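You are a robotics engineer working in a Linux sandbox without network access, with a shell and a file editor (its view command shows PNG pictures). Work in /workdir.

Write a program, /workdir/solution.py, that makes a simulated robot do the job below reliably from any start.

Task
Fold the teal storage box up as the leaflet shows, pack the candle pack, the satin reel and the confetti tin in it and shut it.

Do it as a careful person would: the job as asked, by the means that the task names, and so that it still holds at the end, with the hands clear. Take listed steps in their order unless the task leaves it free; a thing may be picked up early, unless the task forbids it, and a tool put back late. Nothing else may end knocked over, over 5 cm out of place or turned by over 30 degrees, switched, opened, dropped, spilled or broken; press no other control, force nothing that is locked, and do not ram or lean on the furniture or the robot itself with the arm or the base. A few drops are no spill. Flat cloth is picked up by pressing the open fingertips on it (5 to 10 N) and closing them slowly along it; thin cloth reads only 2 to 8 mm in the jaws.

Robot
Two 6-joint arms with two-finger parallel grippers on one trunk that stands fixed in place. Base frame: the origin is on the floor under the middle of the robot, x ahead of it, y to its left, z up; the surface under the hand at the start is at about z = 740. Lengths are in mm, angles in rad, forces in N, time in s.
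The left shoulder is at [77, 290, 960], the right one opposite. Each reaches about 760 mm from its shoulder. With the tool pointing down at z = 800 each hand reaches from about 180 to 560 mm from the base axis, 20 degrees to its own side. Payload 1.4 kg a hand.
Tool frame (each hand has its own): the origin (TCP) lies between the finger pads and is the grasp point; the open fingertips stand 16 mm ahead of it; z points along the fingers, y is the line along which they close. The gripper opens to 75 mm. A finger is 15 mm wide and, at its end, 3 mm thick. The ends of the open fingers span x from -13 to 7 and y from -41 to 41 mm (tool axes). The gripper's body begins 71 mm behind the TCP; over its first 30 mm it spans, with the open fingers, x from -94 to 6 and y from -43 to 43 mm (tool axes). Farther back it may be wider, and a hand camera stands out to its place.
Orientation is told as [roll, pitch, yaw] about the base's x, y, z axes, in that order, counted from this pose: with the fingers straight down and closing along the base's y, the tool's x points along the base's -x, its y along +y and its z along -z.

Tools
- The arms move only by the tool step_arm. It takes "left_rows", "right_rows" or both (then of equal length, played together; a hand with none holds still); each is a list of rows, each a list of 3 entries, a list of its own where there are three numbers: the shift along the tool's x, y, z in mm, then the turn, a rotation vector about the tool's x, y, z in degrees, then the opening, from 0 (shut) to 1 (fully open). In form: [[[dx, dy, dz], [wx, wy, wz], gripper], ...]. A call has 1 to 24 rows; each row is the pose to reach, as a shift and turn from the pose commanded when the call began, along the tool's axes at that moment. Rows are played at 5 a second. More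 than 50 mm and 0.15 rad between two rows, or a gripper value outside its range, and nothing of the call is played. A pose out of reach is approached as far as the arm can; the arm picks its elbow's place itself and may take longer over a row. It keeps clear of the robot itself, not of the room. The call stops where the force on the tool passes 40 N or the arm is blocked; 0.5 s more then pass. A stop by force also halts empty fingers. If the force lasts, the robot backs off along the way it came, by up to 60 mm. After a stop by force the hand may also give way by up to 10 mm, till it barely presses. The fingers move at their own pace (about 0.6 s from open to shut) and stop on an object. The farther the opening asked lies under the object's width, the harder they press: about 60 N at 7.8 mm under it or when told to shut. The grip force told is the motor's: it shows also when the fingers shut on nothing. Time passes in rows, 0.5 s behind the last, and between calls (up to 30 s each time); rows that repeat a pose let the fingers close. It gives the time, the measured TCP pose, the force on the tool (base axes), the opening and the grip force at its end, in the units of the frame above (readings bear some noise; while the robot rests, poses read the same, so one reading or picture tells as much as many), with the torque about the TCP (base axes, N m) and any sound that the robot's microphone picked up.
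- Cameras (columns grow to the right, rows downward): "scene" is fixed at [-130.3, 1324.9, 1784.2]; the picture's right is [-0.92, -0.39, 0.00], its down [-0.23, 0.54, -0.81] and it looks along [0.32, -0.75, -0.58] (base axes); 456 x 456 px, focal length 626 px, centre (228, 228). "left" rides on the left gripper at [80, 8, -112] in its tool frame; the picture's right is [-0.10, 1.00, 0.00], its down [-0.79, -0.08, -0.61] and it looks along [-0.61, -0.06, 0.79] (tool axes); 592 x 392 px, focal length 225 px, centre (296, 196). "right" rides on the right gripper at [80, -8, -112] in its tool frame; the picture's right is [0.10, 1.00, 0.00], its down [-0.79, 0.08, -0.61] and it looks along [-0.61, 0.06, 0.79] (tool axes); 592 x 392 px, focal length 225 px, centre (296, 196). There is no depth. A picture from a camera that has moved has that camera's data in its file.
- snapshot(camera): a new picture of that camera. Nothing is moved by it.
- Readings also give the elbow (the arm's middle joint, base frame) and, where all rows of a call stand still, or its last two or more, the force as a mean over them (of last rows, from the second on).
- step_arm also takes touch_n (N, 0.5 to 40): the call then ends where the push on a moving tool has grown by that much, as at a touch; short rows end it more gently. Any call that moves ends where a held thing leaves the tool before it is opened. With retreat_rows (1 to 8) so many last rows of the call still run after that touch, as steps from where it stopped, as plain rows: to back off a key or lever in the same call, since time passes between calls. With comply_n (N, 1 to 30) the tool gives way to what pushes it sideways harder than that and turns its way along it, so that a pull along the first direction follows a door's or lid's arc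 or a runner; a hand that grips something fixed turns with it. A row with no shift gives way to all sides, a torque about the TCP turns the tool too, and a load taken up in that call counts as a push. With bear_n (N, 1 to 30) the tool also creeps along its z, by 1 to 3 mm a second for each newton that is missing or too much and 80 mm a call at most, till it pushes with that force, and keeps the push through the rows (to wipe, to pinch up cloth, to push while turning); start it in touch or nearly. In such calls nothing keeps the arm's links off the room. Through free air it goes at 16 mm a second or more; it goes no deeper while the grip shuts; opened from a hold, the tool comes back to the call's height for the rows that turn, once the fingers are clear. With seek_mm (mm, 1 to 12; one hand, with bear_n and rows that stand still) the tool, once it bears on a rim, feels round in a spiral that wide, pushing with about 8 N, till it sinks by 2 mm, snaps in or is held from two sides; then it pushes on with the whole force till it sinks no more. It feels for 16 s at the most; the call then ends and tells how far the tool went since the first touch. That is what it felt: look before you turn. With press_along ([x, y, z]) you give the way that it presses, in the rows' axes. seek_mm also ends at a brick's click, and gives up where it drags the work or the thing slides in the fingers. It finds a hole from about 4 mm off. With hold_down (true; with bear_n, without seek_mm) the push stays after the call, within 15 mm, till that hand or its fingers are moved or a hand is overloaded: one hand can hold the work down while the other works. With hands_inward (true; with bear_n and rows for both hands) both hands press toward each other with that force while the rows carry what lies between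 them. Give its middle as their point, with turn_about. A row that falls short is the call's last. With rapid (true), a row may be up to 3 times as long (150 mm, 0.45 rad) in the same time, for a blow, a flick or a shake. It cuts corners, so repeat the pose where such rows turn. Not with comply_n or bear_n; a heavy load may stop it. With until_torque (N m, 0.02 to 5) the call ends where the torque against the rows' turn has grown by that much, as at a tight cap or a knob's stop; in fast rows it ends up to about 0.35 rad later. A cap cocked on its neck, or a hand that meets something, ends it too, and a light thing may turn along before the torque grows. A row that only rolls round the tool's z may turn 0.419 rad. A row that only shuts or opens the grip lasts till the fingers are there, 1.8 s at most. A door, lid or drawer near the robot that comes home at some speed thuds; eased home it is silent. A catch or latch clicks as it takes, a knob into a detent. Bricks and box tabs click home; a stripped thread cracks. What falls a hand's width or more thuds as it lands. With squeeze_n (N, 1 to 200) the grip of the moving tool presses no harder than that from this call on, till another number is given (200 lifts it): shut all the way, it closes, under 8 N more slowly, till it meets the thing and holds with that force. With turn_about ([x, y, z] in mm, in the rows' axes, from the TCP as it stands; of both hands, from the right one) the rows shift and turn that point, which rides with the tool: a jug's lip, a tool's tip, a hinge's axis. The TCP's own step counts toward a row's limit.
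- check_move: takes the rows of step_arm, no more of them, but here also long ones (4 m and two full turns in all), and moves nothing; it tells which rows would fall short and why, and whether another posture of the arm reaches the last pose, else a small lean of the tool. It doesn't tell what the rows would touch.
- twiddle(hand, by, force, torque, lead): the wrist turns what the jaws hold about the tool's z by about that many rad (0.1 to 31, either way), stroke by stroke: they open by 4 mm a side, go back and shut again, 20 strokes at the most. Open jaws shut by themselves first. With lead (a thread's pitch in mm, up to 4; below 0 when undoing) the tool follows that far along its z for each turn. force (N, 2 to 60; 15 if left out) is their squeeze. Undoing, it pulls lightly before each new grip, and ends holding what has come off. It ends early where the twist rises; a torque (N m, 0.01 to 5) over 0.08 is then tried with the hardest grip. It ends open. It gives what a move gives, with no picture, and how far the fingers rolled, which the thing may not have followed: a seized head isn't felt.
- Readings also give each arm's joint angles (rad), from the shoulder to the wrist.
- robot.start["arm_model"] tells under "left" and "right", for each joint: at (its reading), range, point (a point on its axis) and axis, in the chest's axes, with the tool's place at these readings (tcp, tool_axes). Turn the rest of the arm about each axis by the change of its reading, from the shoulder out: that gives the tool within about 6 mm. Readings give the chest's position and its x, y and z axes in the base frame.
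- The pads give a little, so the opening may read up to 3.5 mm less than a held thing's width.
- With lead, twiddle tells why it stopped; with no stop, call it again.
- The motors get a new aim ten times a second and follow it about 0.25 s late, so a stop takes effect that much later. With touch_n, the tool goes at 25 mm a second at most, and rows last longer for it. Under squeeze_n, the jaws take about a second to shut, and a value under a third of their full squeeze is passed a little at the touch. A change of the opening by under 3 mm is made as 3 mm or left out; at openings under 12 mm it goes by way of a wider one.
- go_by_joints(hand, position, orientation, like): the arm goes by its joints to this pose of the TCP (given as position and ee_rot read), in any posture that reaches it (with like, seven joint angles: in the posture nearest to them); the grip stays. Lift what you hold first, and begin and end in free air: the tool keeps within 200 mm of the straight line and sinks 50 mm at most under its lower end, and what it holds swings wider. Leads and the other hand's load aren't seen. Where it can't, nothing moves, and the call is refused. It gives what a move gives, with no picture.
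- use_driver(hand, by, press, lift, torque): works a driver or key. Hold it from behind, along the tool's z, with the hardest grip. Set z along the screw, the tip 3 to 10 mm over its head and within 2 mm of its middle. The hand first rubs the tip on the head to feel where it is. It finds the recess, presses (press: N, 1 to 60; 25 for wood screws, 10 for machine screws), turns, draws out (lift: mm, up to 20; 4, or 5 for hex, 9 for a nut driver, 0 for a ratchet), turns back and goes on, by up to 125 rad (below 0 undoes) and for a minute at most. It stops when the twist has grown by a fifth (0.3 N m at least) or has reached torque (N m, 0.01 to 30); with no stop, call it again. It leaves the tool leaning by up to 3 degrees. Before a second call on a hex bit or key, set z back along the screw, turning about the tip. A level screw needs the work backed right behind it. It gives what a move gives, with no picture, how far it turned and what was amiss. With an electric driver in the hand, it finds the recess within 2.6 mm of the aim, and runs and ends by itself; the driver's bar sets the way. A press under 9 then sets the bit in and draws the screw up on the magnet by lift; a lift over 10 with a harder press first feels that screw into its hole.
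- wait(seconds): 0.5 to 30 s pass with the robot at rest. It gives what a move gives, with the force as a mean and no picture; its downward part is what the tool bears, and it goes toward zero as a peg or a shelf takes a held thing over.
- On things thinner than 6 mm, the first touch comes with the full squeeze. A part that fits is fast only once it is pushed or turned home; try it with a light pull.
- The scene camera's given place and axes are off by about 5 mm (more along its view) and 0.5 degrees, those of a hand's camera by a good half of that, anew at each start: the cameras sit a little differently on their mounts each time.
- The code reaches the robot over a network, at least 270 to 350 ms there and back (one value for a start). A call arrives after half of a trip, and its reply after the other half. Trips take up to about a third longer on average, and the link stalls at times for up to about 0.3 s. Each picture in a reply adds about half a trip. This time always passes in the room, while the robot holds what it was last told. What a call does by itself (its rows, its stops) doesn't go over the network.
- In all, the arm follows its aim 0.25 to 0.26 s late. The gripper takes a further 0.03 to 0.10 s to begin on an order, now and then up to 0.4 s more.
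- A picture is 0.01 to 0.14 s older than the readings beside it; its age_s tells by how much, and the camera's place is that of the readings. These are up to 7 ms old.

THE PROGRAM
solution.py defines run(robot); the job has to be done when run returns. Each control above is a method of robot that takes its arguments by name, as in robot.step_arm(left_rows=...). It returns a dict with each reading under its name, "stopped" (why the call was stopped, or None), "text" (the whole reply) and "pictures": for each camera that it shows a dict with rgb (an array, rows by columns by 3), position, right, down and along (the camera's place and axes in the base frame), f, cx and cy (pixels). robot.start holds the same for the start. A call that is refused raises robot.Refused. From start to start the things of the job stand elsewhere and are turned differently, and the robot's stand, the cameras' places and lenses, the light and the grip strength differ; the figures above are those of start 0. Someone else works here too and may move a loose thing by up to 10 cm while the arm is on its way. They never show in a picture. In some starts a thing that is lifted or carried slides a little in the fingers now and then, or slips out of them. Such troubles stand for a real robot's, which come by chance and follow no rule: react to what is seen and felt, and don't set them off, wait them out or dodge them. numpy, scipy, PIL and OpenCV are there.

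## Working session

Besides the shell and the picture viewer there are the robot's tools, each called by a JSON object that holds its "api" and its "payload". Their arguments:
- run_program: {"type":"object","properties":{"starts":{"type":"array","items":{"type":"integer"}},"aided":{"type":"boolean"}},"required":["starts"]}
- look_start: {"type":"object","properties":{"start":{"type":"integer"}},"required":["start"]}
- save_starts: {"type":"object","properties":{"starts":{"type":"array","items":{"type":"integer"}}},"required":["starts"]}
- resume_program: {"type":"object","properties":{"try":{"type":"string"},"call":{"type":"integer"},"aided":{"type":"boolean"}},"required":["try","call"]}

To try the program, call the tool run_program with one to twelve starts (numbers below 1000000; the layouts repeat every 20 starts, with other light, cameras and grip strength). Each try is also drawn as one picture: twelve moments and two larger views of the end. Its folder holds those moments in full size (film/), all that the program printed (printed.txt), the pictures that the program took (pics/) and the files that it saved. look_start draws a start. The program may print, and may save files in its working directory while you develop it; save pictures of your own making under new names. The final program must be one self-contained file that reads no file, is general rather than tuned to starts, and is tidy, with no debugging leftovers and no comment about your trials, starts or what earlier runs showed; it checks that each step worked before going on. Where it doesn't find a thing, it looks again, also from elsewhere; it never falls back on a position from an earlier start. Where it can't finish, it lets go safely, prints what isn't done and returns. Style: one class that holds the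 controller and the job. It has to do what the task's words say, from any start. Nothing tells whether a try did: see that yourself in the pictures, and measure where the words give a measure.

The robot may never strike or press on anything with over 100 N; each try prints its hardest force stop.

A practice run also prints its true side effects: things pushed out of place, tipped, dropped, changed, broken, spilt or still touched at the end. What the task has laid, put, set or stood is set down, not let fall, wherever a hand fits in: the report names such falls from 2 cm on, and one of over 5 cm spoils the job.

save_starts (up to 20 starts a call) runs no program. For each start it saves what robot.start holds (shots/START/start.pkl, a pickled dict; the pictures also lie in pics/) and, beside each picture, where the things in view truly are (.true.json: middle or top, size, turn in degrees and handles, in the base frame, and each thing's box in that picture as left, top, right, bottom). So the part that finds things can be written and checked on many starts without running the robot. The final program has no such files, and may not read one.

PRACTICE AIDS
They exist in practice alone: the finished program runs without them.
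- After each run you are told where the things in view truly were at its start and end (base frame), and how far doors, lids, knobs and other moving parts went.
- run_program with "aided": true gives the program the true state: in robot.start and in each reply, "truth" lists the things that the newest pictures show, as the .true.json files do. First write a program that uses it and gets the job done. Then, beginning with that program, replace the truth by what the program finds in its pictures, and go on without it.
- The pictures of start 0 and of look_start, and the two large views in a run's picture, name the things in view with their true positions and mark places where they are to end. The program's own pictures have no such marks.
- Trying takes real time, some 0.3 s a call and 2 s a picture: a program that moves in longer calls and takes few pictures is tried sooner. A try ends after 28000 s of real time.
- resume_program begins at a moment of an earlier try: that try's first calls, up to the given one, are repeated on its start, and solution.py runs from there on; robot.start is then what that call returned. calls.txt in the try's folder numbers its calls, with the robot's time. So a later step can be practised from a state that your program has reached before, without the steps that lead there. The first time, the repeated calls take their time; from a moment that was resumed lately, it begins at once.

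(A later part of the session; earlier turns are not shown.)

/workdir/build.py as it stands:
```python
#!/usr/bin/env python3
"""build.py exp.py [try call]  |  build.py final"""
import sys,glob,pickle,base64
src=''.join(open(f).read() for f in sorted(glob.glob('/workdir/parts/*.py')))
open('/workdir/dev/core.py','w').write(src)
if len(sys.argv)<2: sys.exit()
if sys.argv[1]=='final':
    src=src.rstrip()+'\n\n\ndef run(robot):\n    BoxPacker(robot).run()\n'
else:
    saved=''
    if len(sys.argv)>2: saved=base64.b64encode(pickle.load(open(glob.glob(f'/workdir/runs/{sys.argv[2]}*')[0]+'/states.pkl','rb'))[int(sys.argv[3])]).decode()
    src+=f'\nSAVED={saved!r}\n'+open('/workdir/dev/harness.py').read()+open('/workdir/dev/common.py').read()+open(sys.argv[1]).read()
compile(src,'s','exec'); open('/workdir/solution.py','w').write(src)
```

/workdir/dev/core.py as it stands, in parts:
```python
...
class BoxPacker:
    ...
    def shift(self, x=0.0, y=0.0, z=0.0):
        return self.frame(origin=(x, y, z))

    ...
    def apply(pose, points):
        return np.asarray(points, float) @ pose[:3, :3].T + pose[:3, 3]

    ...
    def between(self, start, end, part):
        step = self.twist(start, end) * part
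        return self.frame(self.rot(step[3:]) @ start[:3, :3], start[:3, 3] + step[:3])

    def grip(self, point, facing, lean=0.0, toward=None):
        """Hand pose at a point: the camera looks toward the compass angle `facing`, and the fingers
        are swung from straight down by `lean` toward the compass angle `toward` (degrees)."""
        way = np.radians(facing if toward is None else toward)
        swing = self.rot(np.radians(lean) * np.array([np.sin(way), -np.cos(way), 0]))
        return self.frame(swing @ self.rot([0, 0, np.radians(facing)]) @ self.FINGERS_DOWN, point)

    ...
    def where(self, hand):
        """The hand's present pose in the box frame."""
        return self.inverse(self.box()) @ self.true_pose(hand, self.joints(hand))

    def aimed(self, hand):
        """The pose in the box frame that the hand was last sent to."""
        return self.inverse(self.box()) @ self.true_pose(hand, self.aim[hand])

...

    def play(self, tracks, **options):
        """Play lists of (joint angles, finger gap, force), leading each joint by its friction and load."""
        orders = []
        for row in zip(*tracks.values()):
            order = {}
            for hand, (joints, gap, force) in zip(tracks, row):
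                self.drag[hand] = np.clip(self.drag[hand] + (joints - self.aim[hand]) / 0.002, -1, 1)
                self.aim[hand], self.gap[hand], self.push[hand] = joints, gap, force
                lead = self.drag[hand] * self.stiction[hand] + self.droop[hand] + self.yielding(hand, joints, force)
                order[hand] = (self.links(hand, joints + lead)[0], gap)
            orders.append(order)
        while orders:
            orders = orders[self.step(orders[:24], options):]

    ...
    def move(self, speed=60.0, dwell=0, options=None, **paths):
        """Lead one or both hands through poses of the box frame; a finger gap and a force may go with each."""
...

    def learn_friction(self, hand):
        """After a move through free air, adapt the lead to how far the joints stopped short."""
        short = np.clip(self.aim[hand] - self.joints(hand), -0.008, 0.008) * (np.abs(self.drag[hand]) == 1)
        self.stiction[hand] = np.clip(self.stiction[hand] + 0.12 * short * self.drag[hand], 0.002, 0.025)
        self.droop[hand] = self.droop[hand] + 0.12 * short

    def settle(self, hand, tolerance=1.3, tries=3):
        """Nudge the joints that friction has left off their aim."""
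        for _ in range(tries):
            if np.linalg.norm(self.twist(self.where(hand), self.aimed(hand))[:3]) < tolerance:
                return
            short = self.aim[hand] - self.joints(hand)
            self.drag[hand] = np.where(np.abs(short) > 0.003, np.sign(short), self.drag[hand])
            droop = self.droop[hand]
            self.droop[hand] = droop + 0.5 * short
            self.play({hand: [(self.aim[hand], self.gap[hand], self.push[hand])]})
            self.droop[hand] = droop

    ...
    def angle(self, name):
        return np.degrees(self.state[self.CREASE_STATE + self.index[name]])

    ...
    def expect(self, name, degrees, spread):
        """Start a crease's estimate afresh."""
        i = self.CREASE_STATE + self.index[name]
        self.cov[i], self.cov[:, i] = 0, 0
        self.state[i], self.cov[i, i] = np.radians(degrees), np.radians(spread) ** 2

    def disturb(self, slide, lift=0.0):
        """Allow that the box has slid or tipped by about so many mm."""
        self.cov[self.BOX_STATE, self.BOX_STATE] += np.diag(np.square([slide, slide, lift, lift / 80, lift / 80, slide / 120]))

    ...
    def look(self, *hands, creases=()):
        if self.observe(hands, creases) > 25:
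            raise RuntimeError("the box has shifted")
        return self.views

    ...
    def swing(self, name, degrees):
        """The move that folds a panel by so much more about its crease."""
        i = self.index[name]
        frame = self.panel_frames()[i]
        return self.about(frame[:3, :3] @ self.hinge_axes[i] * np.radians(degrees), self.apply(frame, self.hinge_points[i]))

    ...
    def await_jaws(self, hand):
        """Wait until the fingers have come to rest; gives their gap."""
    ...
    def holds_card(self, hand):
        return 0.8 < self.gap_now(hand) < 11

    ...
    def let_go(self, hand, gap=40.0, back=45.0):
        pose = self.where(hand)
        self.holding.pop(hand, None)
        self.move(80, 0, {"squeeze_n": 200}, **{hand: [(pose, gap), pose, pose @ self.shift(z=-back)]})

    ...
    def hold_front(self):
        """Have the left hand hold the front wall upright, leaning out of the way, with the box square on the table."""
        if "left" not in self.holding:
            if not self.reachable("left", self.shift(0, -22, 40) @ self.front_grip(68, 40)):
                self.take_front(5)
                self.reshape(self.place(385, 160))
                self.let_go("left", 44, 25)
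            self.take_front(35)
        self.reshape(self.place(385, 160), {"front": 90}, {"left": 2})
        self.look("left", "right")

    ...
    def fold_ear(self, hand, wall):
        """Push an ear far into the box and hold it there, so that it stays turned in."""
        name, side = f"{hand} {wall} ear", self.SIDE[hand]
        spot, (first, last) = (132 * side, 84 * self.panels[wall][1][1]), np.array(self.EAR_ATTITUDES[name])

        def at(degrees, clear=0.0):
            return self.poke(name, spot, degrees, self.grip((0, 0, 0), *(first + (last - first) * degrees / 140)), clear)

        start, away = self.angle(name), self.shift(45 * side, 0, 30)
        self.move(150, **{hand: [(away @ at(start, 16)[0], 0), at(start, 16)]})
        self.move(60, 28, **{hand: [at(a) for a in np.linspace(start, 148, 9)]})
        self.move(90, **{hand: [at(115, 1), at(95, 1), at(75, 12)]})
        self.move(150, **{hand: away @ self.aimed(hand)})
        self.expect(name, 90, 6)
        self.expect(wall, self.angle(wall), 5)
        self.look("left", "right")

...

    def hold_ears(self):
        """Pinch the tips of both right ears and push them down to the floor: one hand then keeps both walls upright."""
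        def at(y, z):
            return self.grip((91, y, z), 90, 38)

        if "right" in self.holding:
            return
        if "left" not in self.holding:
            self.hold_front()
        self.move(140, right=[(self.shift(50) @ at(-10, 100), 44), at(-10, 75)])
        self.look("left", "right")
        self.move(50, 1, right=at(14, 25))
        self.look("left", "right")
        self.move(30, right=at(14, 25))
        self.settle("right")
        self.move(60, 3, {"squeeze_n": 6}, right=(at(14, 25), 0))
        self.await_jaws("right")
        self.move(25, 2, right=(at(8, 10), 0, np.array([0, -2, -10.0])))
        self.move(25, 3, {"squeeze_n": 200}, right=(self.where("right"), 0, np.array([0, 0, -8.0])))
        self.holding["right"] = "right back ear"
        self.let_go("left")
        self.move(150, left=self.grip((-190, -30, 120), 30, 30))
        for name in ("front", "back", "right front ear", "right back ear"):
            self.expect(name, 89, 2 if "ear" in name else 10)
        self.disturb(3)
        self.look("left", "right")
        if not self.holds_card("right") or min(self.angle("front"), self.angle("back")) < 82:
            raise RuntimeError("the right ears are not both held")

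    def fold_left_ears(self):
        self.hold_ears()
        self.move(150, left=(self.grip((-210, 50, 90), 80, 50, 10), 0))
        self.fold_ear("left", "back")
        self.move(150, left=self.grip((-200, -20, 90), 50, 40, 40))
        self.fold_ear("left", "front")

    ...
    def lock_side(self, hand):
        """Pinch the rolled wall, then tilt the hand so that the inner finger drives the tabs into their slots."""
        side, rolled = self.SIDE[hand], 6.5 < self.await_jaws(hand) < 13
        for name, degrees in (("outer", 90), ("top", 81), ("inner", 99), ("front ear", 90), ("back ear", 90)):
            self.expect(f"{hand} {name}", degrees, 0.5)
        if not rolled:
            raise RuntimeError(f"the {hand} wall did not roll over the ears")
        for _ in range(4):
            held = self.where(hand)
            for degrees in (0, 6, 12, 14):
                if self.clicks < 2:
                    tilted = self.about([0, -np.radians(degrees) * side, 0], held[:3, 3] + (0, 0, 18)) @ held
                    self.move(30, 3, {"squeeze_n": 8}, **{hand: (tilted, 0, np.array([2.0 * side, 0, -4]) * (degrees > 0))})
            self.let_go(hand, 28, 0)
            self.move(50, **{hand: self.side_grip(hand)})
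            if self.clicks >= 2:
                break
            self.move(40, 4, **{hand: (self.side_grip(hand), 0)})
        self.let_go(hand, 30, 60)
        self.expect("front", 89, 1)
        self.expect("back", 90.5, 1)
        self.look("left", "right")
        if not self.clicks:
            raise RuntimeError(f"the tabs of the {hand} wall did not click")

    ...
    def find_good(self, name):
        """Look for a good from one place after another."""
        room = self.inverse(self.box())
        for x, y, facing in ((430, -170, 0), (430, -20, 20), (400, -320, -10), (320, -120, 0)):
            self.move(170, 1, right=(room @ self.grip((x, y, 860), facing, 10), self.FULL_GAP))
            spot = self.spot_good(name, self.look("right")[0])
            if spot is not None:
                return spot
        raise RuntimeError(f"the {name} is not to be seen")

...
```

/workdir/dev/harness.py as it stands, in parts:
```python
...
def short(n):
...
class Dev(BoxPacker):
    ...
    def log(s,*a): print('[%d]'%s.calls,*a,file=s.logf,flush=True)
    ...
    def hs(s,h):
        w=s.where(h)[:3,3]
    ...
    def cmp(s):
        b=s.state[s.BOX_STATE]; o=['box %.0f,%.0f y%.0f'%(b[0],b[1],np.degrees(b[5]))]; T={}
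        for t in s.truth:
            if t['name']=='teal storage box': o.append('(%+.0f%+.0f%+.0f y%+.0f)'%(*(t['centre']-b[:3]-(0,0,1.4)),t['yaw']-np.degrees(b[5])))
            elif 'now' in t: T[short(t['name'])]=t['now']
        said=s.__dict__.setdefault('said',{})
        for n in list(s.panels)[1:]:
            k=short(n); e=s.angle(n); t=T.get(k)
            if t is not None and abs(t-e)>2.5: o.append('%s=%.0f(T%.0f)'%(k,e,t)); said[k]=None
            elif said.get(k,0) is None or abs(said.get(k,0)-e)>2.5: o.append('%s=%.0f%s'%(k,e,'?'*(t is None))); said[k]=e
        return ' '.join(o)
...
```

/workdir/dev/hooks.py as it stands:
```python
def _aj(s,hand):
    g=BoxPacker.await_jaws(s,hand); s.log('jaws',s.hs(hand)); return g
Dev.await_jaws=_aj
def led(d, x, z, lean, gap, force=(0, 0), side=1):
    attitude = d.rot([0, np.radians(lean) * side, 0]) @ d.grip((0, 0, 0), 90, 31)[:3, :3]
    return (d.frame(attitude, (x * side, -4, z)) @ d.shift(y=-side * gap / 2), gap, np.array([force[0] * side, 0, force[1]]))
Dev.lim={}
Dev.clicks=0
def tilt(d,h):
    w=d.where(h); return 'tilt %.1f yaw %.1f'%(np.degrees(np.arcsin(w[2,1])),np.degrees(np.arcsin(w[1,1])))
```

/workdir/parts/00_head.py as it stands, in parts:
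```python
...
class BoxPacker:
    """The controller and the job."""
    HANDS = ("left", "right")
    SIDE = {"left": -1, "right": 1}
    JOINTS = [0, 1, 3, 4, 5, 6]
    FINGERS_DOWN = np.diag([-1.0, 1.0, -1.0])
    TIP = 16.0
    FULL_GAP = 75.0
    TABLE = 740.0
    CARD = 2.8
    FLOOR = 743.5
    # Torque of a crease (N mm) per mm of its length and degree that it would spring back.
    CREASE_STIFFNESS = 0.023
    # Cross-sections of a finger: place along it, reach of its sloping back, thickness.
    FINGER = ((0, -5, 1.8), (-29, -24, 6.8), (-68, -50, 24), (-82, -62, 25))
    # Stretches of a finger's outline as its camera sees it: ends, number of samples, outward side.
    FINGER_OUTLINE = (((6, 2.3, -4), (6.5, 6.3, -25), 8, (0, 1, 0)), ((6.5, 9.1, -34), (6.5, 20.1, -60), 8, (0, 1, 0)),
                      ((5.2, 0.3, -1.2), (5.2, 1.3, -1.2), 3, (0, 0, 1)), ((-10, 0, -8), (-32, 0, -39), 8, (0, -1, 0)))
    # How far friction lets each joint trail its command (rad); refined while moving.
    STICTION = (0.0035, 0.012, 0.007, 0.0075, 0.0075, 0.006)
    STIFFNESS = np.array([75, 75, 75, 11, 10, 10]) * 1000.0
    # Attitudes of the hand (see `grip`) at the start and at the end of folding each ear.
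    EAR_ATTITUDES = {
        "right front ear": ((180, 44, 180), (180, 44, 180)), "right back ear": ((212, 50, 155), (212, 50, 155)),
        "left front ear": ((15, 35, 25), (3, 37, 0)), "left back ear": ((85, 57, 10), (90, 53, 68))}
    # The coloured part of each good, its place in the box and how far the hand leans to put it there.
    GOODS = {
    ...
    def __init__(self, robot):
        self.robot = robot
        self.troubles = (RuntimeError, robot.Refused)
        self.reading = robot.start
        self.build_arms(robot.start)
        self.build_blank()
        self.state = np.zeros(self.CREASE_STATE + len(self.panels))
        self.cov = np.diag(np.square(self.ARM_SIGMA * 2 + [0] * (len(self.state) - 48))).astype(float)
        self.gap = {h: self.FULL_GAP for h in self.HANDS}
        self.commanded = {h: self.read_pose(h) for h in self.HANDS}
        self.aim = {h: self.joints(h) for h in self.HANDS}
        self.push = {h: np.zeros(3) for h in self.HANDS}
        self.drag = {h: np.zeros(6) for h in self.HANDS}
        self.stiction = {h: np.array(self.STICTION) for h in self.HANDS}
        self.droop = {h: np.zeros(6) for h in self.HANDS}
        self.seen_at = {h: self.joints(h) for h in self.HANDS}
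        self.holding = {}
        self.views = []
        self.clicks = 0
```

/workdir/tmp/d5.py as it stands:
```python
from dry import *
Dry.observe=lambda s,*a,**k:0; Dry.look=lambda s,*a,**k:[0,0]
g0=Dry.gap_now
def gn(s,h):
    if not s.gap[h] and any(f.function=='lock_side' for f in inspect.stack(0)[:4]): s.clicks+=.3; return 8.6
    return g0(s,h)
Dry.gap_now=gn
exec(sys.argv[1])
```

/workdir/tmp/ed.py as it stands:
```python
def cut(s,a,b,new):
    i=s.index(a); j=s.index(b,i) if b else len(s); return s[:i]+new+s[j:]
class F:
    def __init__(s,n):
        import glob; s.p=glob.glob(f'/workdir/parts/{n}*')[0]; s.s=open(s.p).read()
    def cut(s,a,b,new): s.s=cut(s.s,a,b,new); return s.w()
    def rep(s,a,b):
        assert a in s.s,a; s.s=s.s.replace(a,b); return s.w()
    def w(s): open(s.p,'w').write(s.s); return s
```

```bash
cd /workdir && for s in 2 4 3; do echo == $s; grep -A24 "STEP roll and lock the left" runs/081_start$s/log.txt | sed -n "4,$([ $s = 3 ] && echo 17 || echo 22)p" | grep -v reshape | cut -c1-150; done; grep -h " r .*g4[45]" runs/081_start{1,2}/log.txt | cut -c1-70
```

```text
== 2
[132] roll_side LOOK l210/286 r64/171 m14  box 387,157 y-89 (+0+8-2 y+0) Rbe=90(T88) Ro=0(T11) Lbe=86?
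[133]   roll_side l -204,-8,-28 off 1,0,0 g0.0
[135]   roll_side l -104,-1,76 off -6,3,0 g69.2
[137] roll_side LOOK l187/253 r125/185 m4  box 387,159 y-91 (+1+6+1 y+0) Rbe=90 Ro=0 Lbe=85(T91) Lo=90 Lt=16 Li=11(T14) Lw=0(T-6)
[138]   roll_side l -84,-2,22 off 2,2,1 g23.1
[139]   roll_side l -91,-2,22 off -1,2,1 g8.3
[140] jaws l -91,-2,22 off -1,2,1 g8.3
[141]   lock_side l -91,-2,22 off -0,-0,0 g9.1
[142]   lock_side l -92,-4,21 off 1,-2,-2 g10.4
[143]   lock_side l -94,-4,20 off 1,-2,-2 g15.1
[144]   lock_side l -94,-4,20 off 2,-2,-3 g15.6
[145]   let_go l -91,-3,20 off 3,1,0 g27.8
[146]   lock_side l -86,-4,25 off 4,0,1 g27.8
[147]   lock_side l -92,-5,24 off -2,-1,-0 g8.1
[148]   lock_side l -92,-5,24 off -0,-0,0 g9.1
[149]   lock_side l -93,-6,23 off 0,-2,-1 g9.9
[150]   lock_side l -94,-7,22 off 2,-2,-2 g13.8
[151]   lock_side l -94,-7,22 off 2,-2,-2 g14.8
== 4
[139] roll_side LOOK l208/287 r64/170 m15  box 389,157 y-89 (+3+4-1 y-1) Ro=0(T11) Lfe=85? Lbe=85?
[140]   roll_side l -204,-7,-27 off -1,1,1 g0.0
[142]   roll_side l -104,-2,76 off -6,2,0 g69.1
[144] roll_side LOOK l176/281 r122/174 m4  box 387,159 y-91 (+5+1+1 y-0) Ro=0 Lfe=85(T94) Lbe=84(T90) Lo=90 Lt=15 Li=9(T13) Lw=0(T-6)
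[145]   roll_side l -84,-2,24 off 2,2,3 g23.1
[146]   roll_side l -91,-1,24 off -1,3,3 g8.7
[148] jaws l -91,-2,24 off -1,2,3 g8.2
[149]   lock_side l -92,-2,24 off -1,0,0 g8.2
[150]   lock_side l -92,-3,23 off 1,-1,-1 g10.2
[151]   lock_side l -93,-3,22 off 2,-1,-2 g14.1
[152]   lock_side l -94,-3,22 off 2,-2,-2 g15.8
[153]   let_go l -92,-2,22 off 2,2,0 g27.8
[154]   lock_side l -86,-3,25 off 4,1,1 g27.8
[155]   lock_side l -91,-3,25 off -1,1,1 g8.1
[156]   lock_side l -92,-3,25 off -0,0,-0 g8.8
[157]   lock_side l -93,-5,23 off 1,-2,-2 g10.3
[158]   lock_side l -94,-5,23 off 1,-2,-2 g13.9
[159]   lock_side l -95,-5,23 off 1,-2,-3 g15.6
== 3
[121] roll_side LOOK l210/292 r62/163 m15  box 391,156 y-89 (-7+5-1 y+0) Ro=0(T10) Lbe=83?
[122]   roll_side l -204,-10,-29 off -1,-2,-2 g0.0
[124]   roll_side l -103,-3,76 off -5,1,-0 g68.8
[126] roll_side LOOK l191/256 r120/166 m3  box 389,159 y-91 (-4+3+1 y+1) Ro=0 Lbe=83(T90) Lo=90 Lt=17 Li=12
[127]   roll_side l -83,-3,24 off 2,1,3 g23.6
[128]   roll_side l -89,-2,24 off 1,2,3 g8.4
[129] jaws l -89,-2,24 off 1,2,3 g8.4
[130]   lock_side l -89,-1,24 off 0,0,0 g9.1
[131]   lock_side l -91,-2,24 off 0,-0,-0 g10.6
[132] !! ['heard: click, click']
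[132]   lock_side l -93,-2,24 off 0,-0,-1 g14.6
[133]   let_go l -92,-2,24 off 1,0,-0 g27.6
[134]   lock_side l -88,-6,24 off 2,-2,-0 g27.6
[89]   hold_ears r 90,-11,76 off -1,-1,1 g45.1
[92]   hold_ears r 92,13,26 off 1,-1,1 g45.1
[95]   hold_ears r 92,13,26 off 1,-1,1 g45.1
[249]   take_flaps l -164,60,164 off 0,-0,-2 g45.8 | r 163,60,165 off 
[98]   hold_ears r 93,-11,74 off 2,-1,-1 g44.2
[101]   hold_ears r 93,13,24 off 2,-1,-1 g44.2
[104]   hold_ears r 92,13,25 off 1,-1,-0 g44.2
```

```bash
cd /workdir && cat >> dev/hooks.py <<'E'
def ang(d,tag,side='left'):
    T={}
    for h in ('left','right'):
        d.robot.snapshot(camera=h); T.update({short(t['name']):t['now'] for t in d.truth if 'now' in t})
    k=side[0].upper(); o,t,i=[T.get(k+x,np.nan) for x in 'oti']; a=np.radians(np.cumsum([o,t,i]))
    d.log(tag,'o%.1f t%.1f i%.1f'%(o,t,i),'edge x%.1f z%.1f'%(93.5+np.cos(a)@[61,6.8,61.9],1.4+np.sin(a)@[61,6.8,61.9]),*['%s%.1f'%(n,T[n]) for n in ('F','B',k+'fe',k+'be') if n in T],d.hs(side),tilt(d,side),'N%.0f'%d.reading[side+'_gripper_force'])
E
./B "
Dev.move=BoxPacker.move
hand='left'; side=-1
ang(d,'pinched')
held=d.where(hand)
for deg in (0,6,12):
    tilted = d.about([0, -np.radians(deg) * side, 0], held[:3, 3] + (0, 0, 18)) @ held
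    d.move(30, 3, {'squeeze_n': 8}, **{hand: (tilted, 0, np.array([2.0 * side, 0, -4]) * (deg > 0))}); ang(d,deg)
d.let_go(hand,22,0); ang(d,'open')
g=d.grip((-90,4,9),90,31)
d.move(40,1,left=(g,22)); ang(d,'low')
d.move(40,4,left=(g,0)); ang(d,'low pinch')
d.move(40,2,left=(g,0,np.array([0,0,-6.]))); ang(d,'down')
d.move(40,2,left=(g,0,np.array([0,0,3.]))); ang(d,'up')
" 081_start2 140
```

```text
(no output)
```

{"api": "resume_program", "payload": {"try": "081_start2", "call": 140, "aided": true}}

```text
start 2: the program ran to its end; ended at 307 s after 26 calls; force stops 0; side effects: box right front ear is still touched; box right back ear is still touched; box left side is still touched; box left inner is still touched; picture: runs/082_start2/film.png
truly, at the start (base frame, mm): teal storage box middle [401.0, 171.0, 741.0], turned -90.0 degrees; candle pack middle [532.0, -176.0, 753.0], turned -81.0 degrees; teal storage box inside top [405.0, 171.0, 743.0], turned -90.0 degrees; satin reel middle [438.0, -186.0, 754.0], turned -94.0 degrees; confetti tin middle [358.0, -194.0, 754.0], turned -74.0 degrees; teal storage box front wall middle [314.0, 170.0, 741.0], turned to 0.0 degrees (shut 90.0, open 0.0); teal storage box right front ear middle [316.0, 55.0, 741.0], turned to -0.0 degrees (shut 90.0, open 0.0); teal storage box right outer wall middle [402.0, 47.0, 741.0], turned to -0.0 degrees (shut 90.0, open 0.0); teal storage box right wall top middle [402.0, 13.0, 741.0], turned to 0.0 degrees (shut 90.0, open 0.0); teal storage box left front ear middle [315.0, 285.0, 741.0], turned to -0.0 degrees (shut 90.0, open 0.0); teal storage box right inner wall middle [402.0, -21.0, 741.0], turned to 0.0 degrees (shut 90.0, open 0.0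); teal storage box back wall middle [488.0, 171.0, 741.0], turned to -0.0 degrees (shut 90.0, open 0.0); teal storage box right back ear middle [487.0, 56.0, 741.0], turned to 0.0 degrees (shut 90.0, open 0.0); teal storage box left outer wall middle [400.0, 295.0, 741.0], turned to -0.0 degrees (shut 90.0, open 0.0); parts tray middle [453.0, -184.0, 745.0], turned -84.0 degrees; teal storage box left wall top middle [400.0, 328.0, 741.0], turned to 0.0 degrees (shut 90.0, open 0.0)
truly, at the end (base frame, mm): teal storage box middle [389.0, 164.0, 741.0], turned -91.0 degrees; candle pack middle [532.0, -176.0, 753.0], turned -81.0 degrees; satin reel middle [438.0, -186.0, 754.0], turned -94.0 degrees; teal storage box left outer wall middle [391.0, 257.0, 772.0], turned to 90.5 degrees (shut 90.0, open 0.0); teal storage box left inner wall middle [391.0, 251.0, 776.0], turned to 121.2 degrees (shut 90.0, open 0.0); teal storage box left front ear middle [359.0, 254.0, 771.0], turned to 89.9 degrees (shut 90.0, open 0.0); teal storage box right front ear middle [355.0, 75.0, 771.0], turned to 91.1 degrees (shut 90.0, open 0.0); teal storage box right back ear middle [418.0, 74.0, 770.0], turned to 91.2 degrees (shut 90.0, open 0.0); teal storage box right outer wall middle [386.0, 40.0, 742.0], turned to 0.8 degrees (shut 90.0, open 0.0); teal storage box left wall top middle [391.0, 253.0, 804.0], turned to 58.3 degrees (shut 90.0, open 0.0); teal storage box right wall top middle [385.0, 6.0, 742.0], turned to 0.3 degrees (shut 90.0, open 0.0); teal storage box front wall middle [332.0, 165.0, 772.0], turned to 89.3 degrees (shut 90.0, open 0.0); teal storage box right inner wall middle [385.0, -27.0, 743.0], turned to 0.1 degrees (shut 90.0, open 0.0); teal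 storage box back wall middle [445.0, 162.0, 772.0], turned to 91.4 degrees (shut 90.0, open 0.0); teal storage box left lid wing middle [447.0, 267.0, 858.0], turned to -1.9 degrees (shut 90.0, open 0.0); teal storage box right lid wing middle [442.0, 58.0, 858.0], turned to 0.3 degrees (shut 90.0, open 0.0)
truly, parts that move: teal storage box front wall turns from 90 (shut) to 0 (open) degrees: 0 at the start, 0 to 124.1 on the way, 89.3 at the end; teal storage box right front ear turns from 90 (shut) to 0 (open) degrees: -0 at the start, -0 to 158.1 on the way, 91.1 at the end; teal storage box right outer wall turns from 90 (shut) to 0 (open) degrees: -0 at the start, -0.1 to 10.7 on the way, 0.8 at the end; teal storage box right wall top turns from 90 (shut) to 0 (open) degrees: 0 at the start, -0.1 to 0.3 on the way, 0.3 at the end; teal storage box left front ear turns from 90 (shut) to 0 (open) degrees: -0 at the start, -0.3 to 161.7 on the way, 89.9 at the end; teal storage box right inner wall turns from 90 (shut) to 0 (open) degrees: 0 at the start, -0.1 to 0.1 on the way, 0.1 at the end; teal storage box back wall turns from 90 (shut) to 0 (open) degrees: -0 at the start, -0 to 92.3 on the way, 91.4 at the end; teal storage box right back ear turns from 90 (shut) to 0 (open) degrees: 0 at the start, -6.3 to 150.7 on the way, 91.2 at the end
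```

```bash
cd /workdir && ./L 0 | cut -c1-200
```

```text
/workdir/runs/082_start2
[142] pinched o90.5 t56.9 i122.5 edge x87.1 z4.2 F89.3 Lfe89.9 Lbe89.9 l -91,-2,22 off -1,2,1 g8.3 tilt 0.3 yaw 0.5 N45
[145] 0 o90.4 t58.8 i120.7 edge x87.1 z4.0 F89.2 Lfe90.0 Lbe90.0 l -92,-2,22 off -1,0,0 g8.8 tilt 0.4 yaw 0.6 N9
[148] 6 o90.4 t59.7 i119.8 edge x87.1 z3.9 F89.2 Lfe90.0 Lbe90.0 l -92,-4,21 off 1,-2,-1 g10.7 tilt 5.0 yaw -0.2 N12
[151] 12 o90.4 t60.2 i119.4 edge x87.1 z3.8 F89.2 Lfe90.0 Lbe90.0 l -93,-4,20 off 1,-2,-2 g15.1 tilt 10.4 yaw -0.7 N8
[154] open o90.0 t54.9 i117.4 edge x79.6 z5.0 F89.2 Lfe90.0 Lbe89.7 l -91,-5,20 off 2,-1,-1 g22.1 tilt 9.7 yaw -0.6 N1
[157] low o89.9 t53.7 i114.1 edge x74.9 z6.0 F89.2 Lfe90.0 Lbe89.7 l -87,2,9 off 3,-2,-0 g22.1 tilt -0.4 yaw 0.4 N0
[160] low pinch o90.5 t57.5 i121.9 edge x87.1 z4.1 F89.3 Lfe89.9 Lbe89.9 l -91,1,8 off -1,-3,-1 g8.3 tilt 0.5 yaw 0.1 N40
[163] down o90.5 t58.0 i121.4 edge x87.1 z4.1 F89.3 Lfe89.9 Lbe89.9 l -91,0,7 off -1,-4,-2 g8.3 tilt 0.1 yaw 0.2 N41
[166] up o90.5 t58.3 i121.2 edge x87.2 z4.0 F89.3 Lfe89.9 Lbe89.9 l -91,2,8 off -1,-2,-1 g8.3 tilt 0.4 yaw 0.2 N41
[166] end 305.4 cpu 1
```

```bash
cd /workdir && ./B "
hand='right'; name='right back ear'
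first=np.array(d.EAR_ATTITUDES[name][0])
at=lambda deg,clear=0.0: d.poke(name,(132,84),deg,d.grip((0,0,0),*first),clear)
away=d.shift(45,0,30)
def see(tag):
    T={}
    for h in ('left','right'):
        d.draw(d.take_view(h)); T.update({short(t['name']):t['now'] for t in d.truth if 'now' in t})
    d.log(tag,{k:T.get(k) for k in ('B','lid','Rbe','Rw')},np.degrees(d.aim['right']-d.joints('right')),np.degrees(d.joints('right')),d.reading['right_contact_force'])
see('start')
d.move(150,right=(away@at(0,16)[0],0)); see('away')
d.move(150,right=at(0,16)); see('near')
d.pause('right',3); d.log(d.hs('right'))
for a in (0,18,37,74,111,148):
    d.move(60,right=at(a)); see(a)
d.move(90, **{hand: [at(115, 1), at(95, 1), at(75, 12)]}); see('back')
d.move(150, **{hand: away @ d.aimed(hand)}); see('out')
" 081_start6 80
```

```text
(no output)
```

{"api": "resume_program", "payload": {"try": "081_start6", "call": 80, "aided": true}}

```text
start 6: the program ran to its end; ended at 178 s after 33 calls; force stops 0; side effects: box front is still touched; picture: runs/083_start6/film.png
truly, at the start (base frame, mm): teal storage box middle [392.0, 119.0, 741.0], turned -91.0 degrees; candle pack middle [538.0, -184.0, 753.0], turned -86.0 degrees; teal storage box inside top [396.0, 119.0, 743.0], turned -91.0 degrees; satin reel middle [443.0, -185.0, 754.0], turned -99.0 degrees; confetti tin middle [363.0, -186.0, 754.0], turned -79.0 degrees; teal storage box front wall middle [305.0, 121.0, 741.0], turned to 0.0 degrees (shut 90.0, open 0.0); teal storage box right front ear middle [304.0, 6.0, 741.0], turned to -0.0 degrees (shut 90.0, open 0.0); teal storage box right inner wall middle [389.0, -72.0, 741.0], turned to 0.0 degrees (shut 90.0, open 0.0); teal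 storage box right wall top middle [389.0, -39.0, 741.0], turned to 0.0 degrees (shut 90.0, open 0.0); teal storage box right outer wall middle [390.0, -5.0, 741.0], turned to -0.0 degrees (shut 90.0, open 0.0); parts tray middle [458.0, -185.0, 745.0], turned -89.0 degrees; teal storage box left front ear middle [308.0, 235.0, 741.0], turned to -0.0 degrees (shut 90.0, open 0.0); teal storage box left outer wall middle [393.0, 243.0, 741.0], turned to -0.0 degrees (shut 90.0, open 0.0); teal storage box right back ear middle [475.0, 3.0, 741.0], turned to 0.0 degrees (shut 90.0, open 0.0); teal storage box back wall middle [479.0, 118.0, 741.0], turned to -0.0 degrees (shut 90.0, open 0.0); teal storage box left wall top middle [394.0, 277.0, 741.0], turned to 0.0 degrees (shut 90.0, open 0.0)
truly, at the end (base frame, mm): teal storage box middle [381.0, 157.0, 741.0], turned -90.0 degrees; candle pack middle [538.0, -184.0, 753.0], turned -86.0 degrees; teal storage box inside top [385.0, 157.0, 743.0], turned -90.0 degrees; satin reel middle [443.0, -185.0, 754.0], turned -99.0 degrees; teal storage box front wall middle [325.0, 157.0, 772.0], turned to 89.6 degrees (shut 90.0, open 0.0); teal storage box left front ear middle [324.0, 272.0, 771.0], turned to -0.4 degrees (shut 90.0, open 0.0); teal storage box right wall top middle [382.0, -1.0, 742.0], turned to -0.1 degrees (shut 90.0, open 0.0); teal storage box right inner wall middle [382.0, -34.0, 742.0], turned to -0.1 degrees (shut 90.0, open 0.0); teal storage box right back ear middle [426.0, 64.0, 778.0], turned to 80.9 degrees (shut 90.0, open 0.0); teal storage box right outer wall middle [382.0, 33.0, 742.0], turned to 0.2 degrees (shut 90.0, open 0.0); teal storage box left outer wall middle [381.0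, 281.0, 742.0], turned to 0.6 degrees (shut 90.0, open 0.0); teal storage box right lid wing middle [482.0, 53.0, 849.0], turned to 0.2 degrees (shut 90.0, open 0.0); teal storage box right front ear middle [350.0, 69.0, 771.0], turned to 94.0 degrees (shut 90.0, open 0.0); teal storage box left wall top middle [381.0, 315.0, 742.0], turned to 1.2 degrees (shut 90.0, open 0.0); teal storage box back wall middle [449.0, 157.0, 770.0], turned to 68.1 degrees (shut 90.0, open 0.0); teal storage box left back ear middle [449.0, 272.0, 768.0], turned to -0.7 degrees (shut 90.0, open 0.0)
truly, parts that move: teal storage box front wall turns from 90 (shut) to 0 (open) degrees: 0 at the start, 0 to 124.5 on the way, 89.6 at the end; teal storage box right front ear turns from 90 (shut) to 0 (open) degrees: -0 at the start, -0 to 159.5 on the way, 94 at the end; teal storage box right inner wall turns from 90 (shut) to 0 (open) degrees: 0 at the start, -0.1 to 0 on the way, -0.1 at the end; teal storage box right wall top turns from 90 (shut) to 0 (open) degrees: 0 at the start, -0.1 to 0 on the way, -0.1 at the end; teal storage box right outer wall turns from 90 (shut) to 0 (open) degrees: -0 at the start, -0.7 to 0.3 on the way, 0.2 at the end; teal storage box left front ear turns from 90 (shut) to 0 (open) degrees: -0 at the start, -0.4 to 0.3 on the way, -0.4 at the end; teal storage box left outer wall turns from 90 (shut) to 0 (open) degrees: -0 at the start, -0 to 2.4 on the way, 0.6 at the end; teal storage box right back ear turns from 90 (shut) to 0 (open) degrees: 0 at the start, -6.7 to 150.5 on the way, 80.9 at the end
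```

```bash
cd /workdir && ./L 0 | cut -c1-200
```

```text
/workdir/runs/083_start6
[82] start {'B': 76.8, 'lid': None, 'Rbe': 1.4, 'Rw': 0.2} [ 0.1  0.3 -0.3  0.2  0.  -0.1] [ 33.2  28.3 117.2   8.8  55.1 -41.2] [4.8, 3.3, -1.9]
[83]   experiment r 177,82,52 off 0,-2,-1 g0.0
[85] away {'B': 76.8, 'lid': None, 'Rbe': 1.4, 'Rw': 0.2} [-0.1  0.1  0.  -0.6 -0.2 -0.1] [ 29.8  34.7 120.3 -16.   64.9 -75. ] [1.3, 1.0, 2.5]
[86]   experiment r 142,92,25 off 10,8,2 g0.0
[88] near {'B': 74.0, 'lid': None, 'Rbe': -6.7, 'Rw': 0.2} [ 0.9  0.5 -0.2 -0.4 -1.4  0. ] [ 34.3  42.9 114.2 -20.3  70.  -70.9] [-1.9, -5.1, 2.9]
[89] r 142,92,26 off 10,8,2 g0.0
[90]   experiment r 143,80,30 off 11,11,3 g0.0
[92] 0 {'B': 75.4, 'lid': None, 'Rbe': 6.0, 'Rw': 0.2} [ 1.   0.3  0.2 -0.3 -1.8  0.3] [ 35.5  40.8 117.5 -22.3  71.4 -70.2] [3.8, -0.2, -1.3]
[93]   experiment r 140,65,33 off 8,9,3 g0.0
[95] 18 {'B': 79.5, 'lid': None, 'Rbe': 19.5, 'Rw': 0.2} [ 0.6  0.4 -0.1  0.2 -1.9  0.1] [ 37.   39.  120.7 -24.1  72.3 -69.2] [4.1, -2.6, -0.4]
[96]   experiment r 133,47,33 off 6,4,1 g0.0
[98] 37 {'B': 83.6, 'lid': None, 'Rbe': 36.5, 'Rw': 0.2} [ 0.4  0.2 -0.4  0.2 -1.  -0. ] [ 38.9  37.7 123.  -25.2  72.7 -67.8] [2.8, 0.0, -1.3]
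[99]   experiment r 109,24,36 off 2,-1,-1 g0.0
[101] 74 {'B': 85.5, 'lid': None, 'Rbe': 71.2, 'Rw': 0.2} [ 0.2  0.  -0.4  0.1  0.3 -0. ] [ 43.4  37.1 123.2 -25.5  74.4 -64.8] [2.1, 0.2, -2.3]
[102]   experiment r 77,26,43 off -1,3,5 g0.0
[104] 111 {'B': 80.3, 'lid': -0.7, 'Rbe': 115.0, 'Rw': 0.2} [-0.1  0.4 -0.   0.6 -0.5  0.1] [ 46.7  39.2 117.8 -23.7  77.6 -62.8] [-2.3, -5.4, 2.0]
[105]   experiment r 57,46,41 off 1,8,7 g0.0
[107] 148 {'B': 68.1, 'lid': -0.7, 'Rbe': 150.4, 'Rw': 0.2} [ 0.4  0.4 -0.   1.1 -0.7  0. ] [ 46.9  43.3 110.2 -20.9  78.3 -62.3] [-3.7, -3.8, 2.0]
[108]   experiment r 120,26,33 off 2,-2,-3 g0.0
[110] back {'B': 68.1, 'lid': None, 'Rbe': 80.9, 'Rw': 0.2} [-0.1 -0.1  0.  -0.6 -0.3 -0.3] [ 42.1  36.7 124.3 -25.2  74.  -65.6] [2.7, 3.6, -2.7]
[111]   experiment r 162,28,68 off -1,0,1 g0.0
[113] out {'B': 68.1, 'lid': None, 'Rbe': 80.9, 'Rw': 0.2} [-0.2  0.2 -0.1  0.2 -0.4 -0.3] [ 36.6  26.6 131.2 -21.8  69.9 -69.7] [2.5, 1.9, -2.9]
[113] end 176.8 cpu 2
```

```bash
cd /workdir/tmp && cat > e.py <<'E'
from ed import *
F('70').cut('    def hold_ears','    def fold_left_ears','''    def ear_grip(self, y, z):
        return self.grip((91, y, z), 90, 38)

    def draw_ear_down(self):
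        """With both right ears pinched lightly, slide down the front one and take the back one along until its wall stands."""
        for _ in range(4):
            goal = self.apply(self.swing("back", self.UPRIGHT - self.angle("back")), self.where("right")[:3, 3])
            self.creep("right", goal)
            self.expect("back", self.UPRIGHT - 1, 4)
            self.look("left", "right")
            if abs(self.angle("back") - self.UPRIGHT) < 1.7:
                return
        raise RuntimeError("the back wall does not follow its ear")

    def hold_ears(self):
        """Pinch the tips of both right ears together: one hand then keeps the front and the back wall upright."""
        if "right" in self.holding:
            return
        if "left" not in self.holding:
            self.hold_front()
        self.move(140, right=[(self.shift(50) @ self.ear_grip(-10, 100), 44), self.ear_grip(-10, 75)])
        self.look("left", "right")
        y, z = self.apply(self.swing("back", self.angle("back") - 90), (0, 22, 20))[1:]
        self.move(60, 2, {"squeeze_n": 200}, right=[self.ear_grip(y, z), (self.ear_grip(y, z), 0)])
        self.move(40, 1, right=[self.ear_grip(22, 20), (self.ear_grip(22, 20), 36), self.ear_grip(12, 23)])
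        self.expect("back", 77, 5)
        self.look("left", "right")
        for _ in range(4):
            self.move(60, right=(self.ear_grip(12, 23), 22))
            self.move(60, 3, {"squeeze_n": 5}, right=(self.ear_grip(12, 23), 0))
            if self.await_jaws("right") < 5 and self.reading["right_gripper_force"] < 13:
                break
        self.draw_ear_down()
        self.move(25, 3, {"squeeze_n": 200}, right=self.between(self.aimed("right"), self.where("right"), 0.6))
        self.holding["right"] = "right back ear"
        self.let_go("left")
        self.move(150, left=self.grip((-190, -30, 120), 30, 30))
        for name in ("front", "back", "right front ear", "right back ear"):
            self.expect(name, 89, 2 if "ear" in name else 10)
        self.disturb(3)
        self.look("left", "right")
        if not self.holds_card("right") or min(self.angle("front"), self.angle("back")) < 83:
            raise RuntimeError("the right ears are not both held")

''').rep("[(away @ at(start, 16)[0], 0), at(start, 16)]","[(away @ at(start, 28)[0], 0), at(start, 28)]").rep('''        self.expect("front", 89, 1)
        self.expect("back", 90.5, 1)
''','''        self.expect("front", self.UPRIGHT, 1)
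        self.expect("back", self.UPRIGHT, 2)
''')
F('60').rep('{"front": 90}, {"left": 2}','{"front": self.UPRIGHT}, {"left": 2}')
F('00').rep('''    FLOOR = 743.5
''','''    FLOOR = 743.5
    # The front and the back wall are held just short of square, so that the side walls pass between them.
    UPRIGHT = 88.0
''').rep('; refined while moving','').rep('''        self.stiction = {h: np.array(self.STICTION) for h in self.HANDS}
        self.droop = {h: np.zeros(6) for h in self.HANDS}
''','')
F('20').cut('    def learn_friction','    def settle','''    def creep(self, hand, point, reach=32.0):
        """Bring a hand to a point against friction, by aiming farther and farther beyond it."""
        for _ in range(8):
            rest = point - self.where(hand)[:3, 3]
            aim = self.shift(*rest) @ self.aimed(hand)
            if abs(rest[2]) < 0.7 or np.linalg.norm(aim[:3, 3] - point) > reach:
                return
            self.move(30, **{hand: aim})

''').rep('self.drag[hand] * self.stiction[hand] + self.droop[hand] +','self.drag[hand] * self.STICTION + nudge +').rep('def play(self, tracks, **options)','def play(self, tracks, nudge=0.0, **options)').cut('            droop = self.droop[hand]',None,'''            self.play({hand: [(self.aim[hand], self.gap[hand], self.push[hand])]}, 0.5 * short)
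''')
F('80').rep('((430, -170, 0), (430, -20, 20), (400, -320, -10), (320, -120, 0))','((345, -175, 0), (430, -200, 0), (320, -130, 30), (380, -300, -10))').rep('self.grip((x, y, 860), facing, 10)','self.grip((x, y, 865), facing)')
E
python3 e.py; cd ..; ./build.py; cd tmp; python3 d5.py "
b=dry(385,160,-90,F=68,B=76); b.hold_front(); b.fold_right_ears(); setang(b,B=68)
Dry.reading=None
b.reading=dict(b.reading,right_gripper_force=8)
b.fold_left_ears()
b=dry(390,90,-90,F=89,B=90.5,Lo=90,Ro=90,Lt=81,Rt=81,Li=99,Ri=99,Lfe=90,Lbe=90,Rfe=90,Rbe=90)
Dry.spot_good=lambda *a:None
b.find_good('confetti tin')
" 2>&1 | cut -c1-150 | grep -v '^ '
```

```text
reshape:move(60, 1, **{hand: [(self l j3 19@0 pl 75 tb 62 pan 6 F/fing@0 arm 99
hold_ears:move(40, 1, right=[self.ear r j5 58@3 pl 59 tb 49 pan 4 Rfe/fing@1 arm 53
hold_ears:move(60, 3, {"squeeze_n": 5 r j5 58@0 pl 59 tb 52 pan -0 Rfe/fing@0 arm 53
pause:play({hand: [(self.aim[hand r j5 58@0 pl 59 tb 52 pan -0 Rfe/fing@0 arm 53
creep:move(30, **{hand: aim}) r j5 58@1 pl 55 tb 43 pan -0 Rfe/fing@1 arm 47
hold_ears:move(25, 3, {"squeeze_n": 2 r j5 58@0 pl 55 tb 43 pan -0 Rfe/fing@0 arm 47
let_go:move(80, 0, {"squeeze_n": 2 r j5 58@0 pl 55 tb 43 pan -0 Rfe/fing@0 arm 43
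hold_ears:move(150, left=self.grip((- r j5 58@0 pl 55 tb 43 pan -0 Rfe/fing@0 arm 66
fold_left_ears:move(150, left=(self.grip(( r j5 58@0 pl 55 tb 43 pan -1 Rfe/fing@0 arm 141
fold_ear:move(150, **{hand: [(away @ r j5 58@0 pl 55 tb 43 pan -1 Rfe/fing@0 arm 217
fold_ear:move(60, 28, **{hand: [at(a r j5 58@0 pl 55 tb 43 pan -1 Rfe/fing@0 arm 76
fold_ear:move(90, **{hand: [at(115,  r j5 58@0 pl 55 tb 43 pan -1 Rfe/fing@0 arm 88
fold_ear:move(150, **{hand: away @ s r j5 58@0 pl 55 tb 43 pan -1 Rfe/fing@0 arm 186
fold_left_ears:move(150, left=self.grip((- r j5 58@0 pl 55 tb 43 pan -1 Rfe/fing@0 arm 176
fold_ear:move(150, **{hand: [(away @ r j5 58@0 pl 55 tb 43 pan -1 Rfe/fing@0 arm 126
fold_ear:move(60, 28, **{hand: [at(a r j5 58@0 pl 55 tb 43 pan -1 Rfe/fing@0 arm 63
fold_ear:move(90, **{hand: [at(115,  r j5 58@0 pl 55 tb 43 pan -1 Rfe/fing@0 arm 69
fold_ear:move(150, **{hand: away @ s r j5 58@0 pl 55 tb 43 pan -1 Rfe/fing@0 arm 118
Traceback (most recent call last):
RuntimeError: the confetti tin is not to be seen
```

```bash
cd /workdir/tmp && cat > e.py <<'E'
from ed import *
F('70').cut('        y, z = self.apply(self.swing("back"','        self.expect("back", 77, 5)','''        ear, drawn = (self.swing("back", degrees - 90) @ self.grip((91, 30, 27), 90, 46) for degrees in (self.angle("back"), 86))
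        self.move(70, 2, {"squeeze_n": 200}, right=[ear, (ear, 0)])
        self.move(60, 1, right=[drawn, drawn, (drawn, 36), self.ear_grip(12, 23)])
''').rep('''        self.move(25, 3, {"squeeze_n": 200}, right=self.between(self.aimed("right"), self.where("right"), 0.6))
''','''        self.move(25, 3, {"squeeze_n": 200}, right=self.where("right"))
        self.move(25, right=(self.where("right"), 0, np.array([0, 0, -6.0])))
''')
E
python3 e.py; cd ..; cat >> dev/hooks.py <<'E'
def _ls(s,hand):
    ang(s,'ROLLED',hand); BoxPacker.lock_side(s,hand)
Dev.lock_side=_ls
E
sed -i 's/abs(t-e)>2.5/abs(t-e)>(1.2 if k in "FB" else 2.5)/' dev/harness.py; ./B "d.go(tries=2)"
```

```text
(no output)
```

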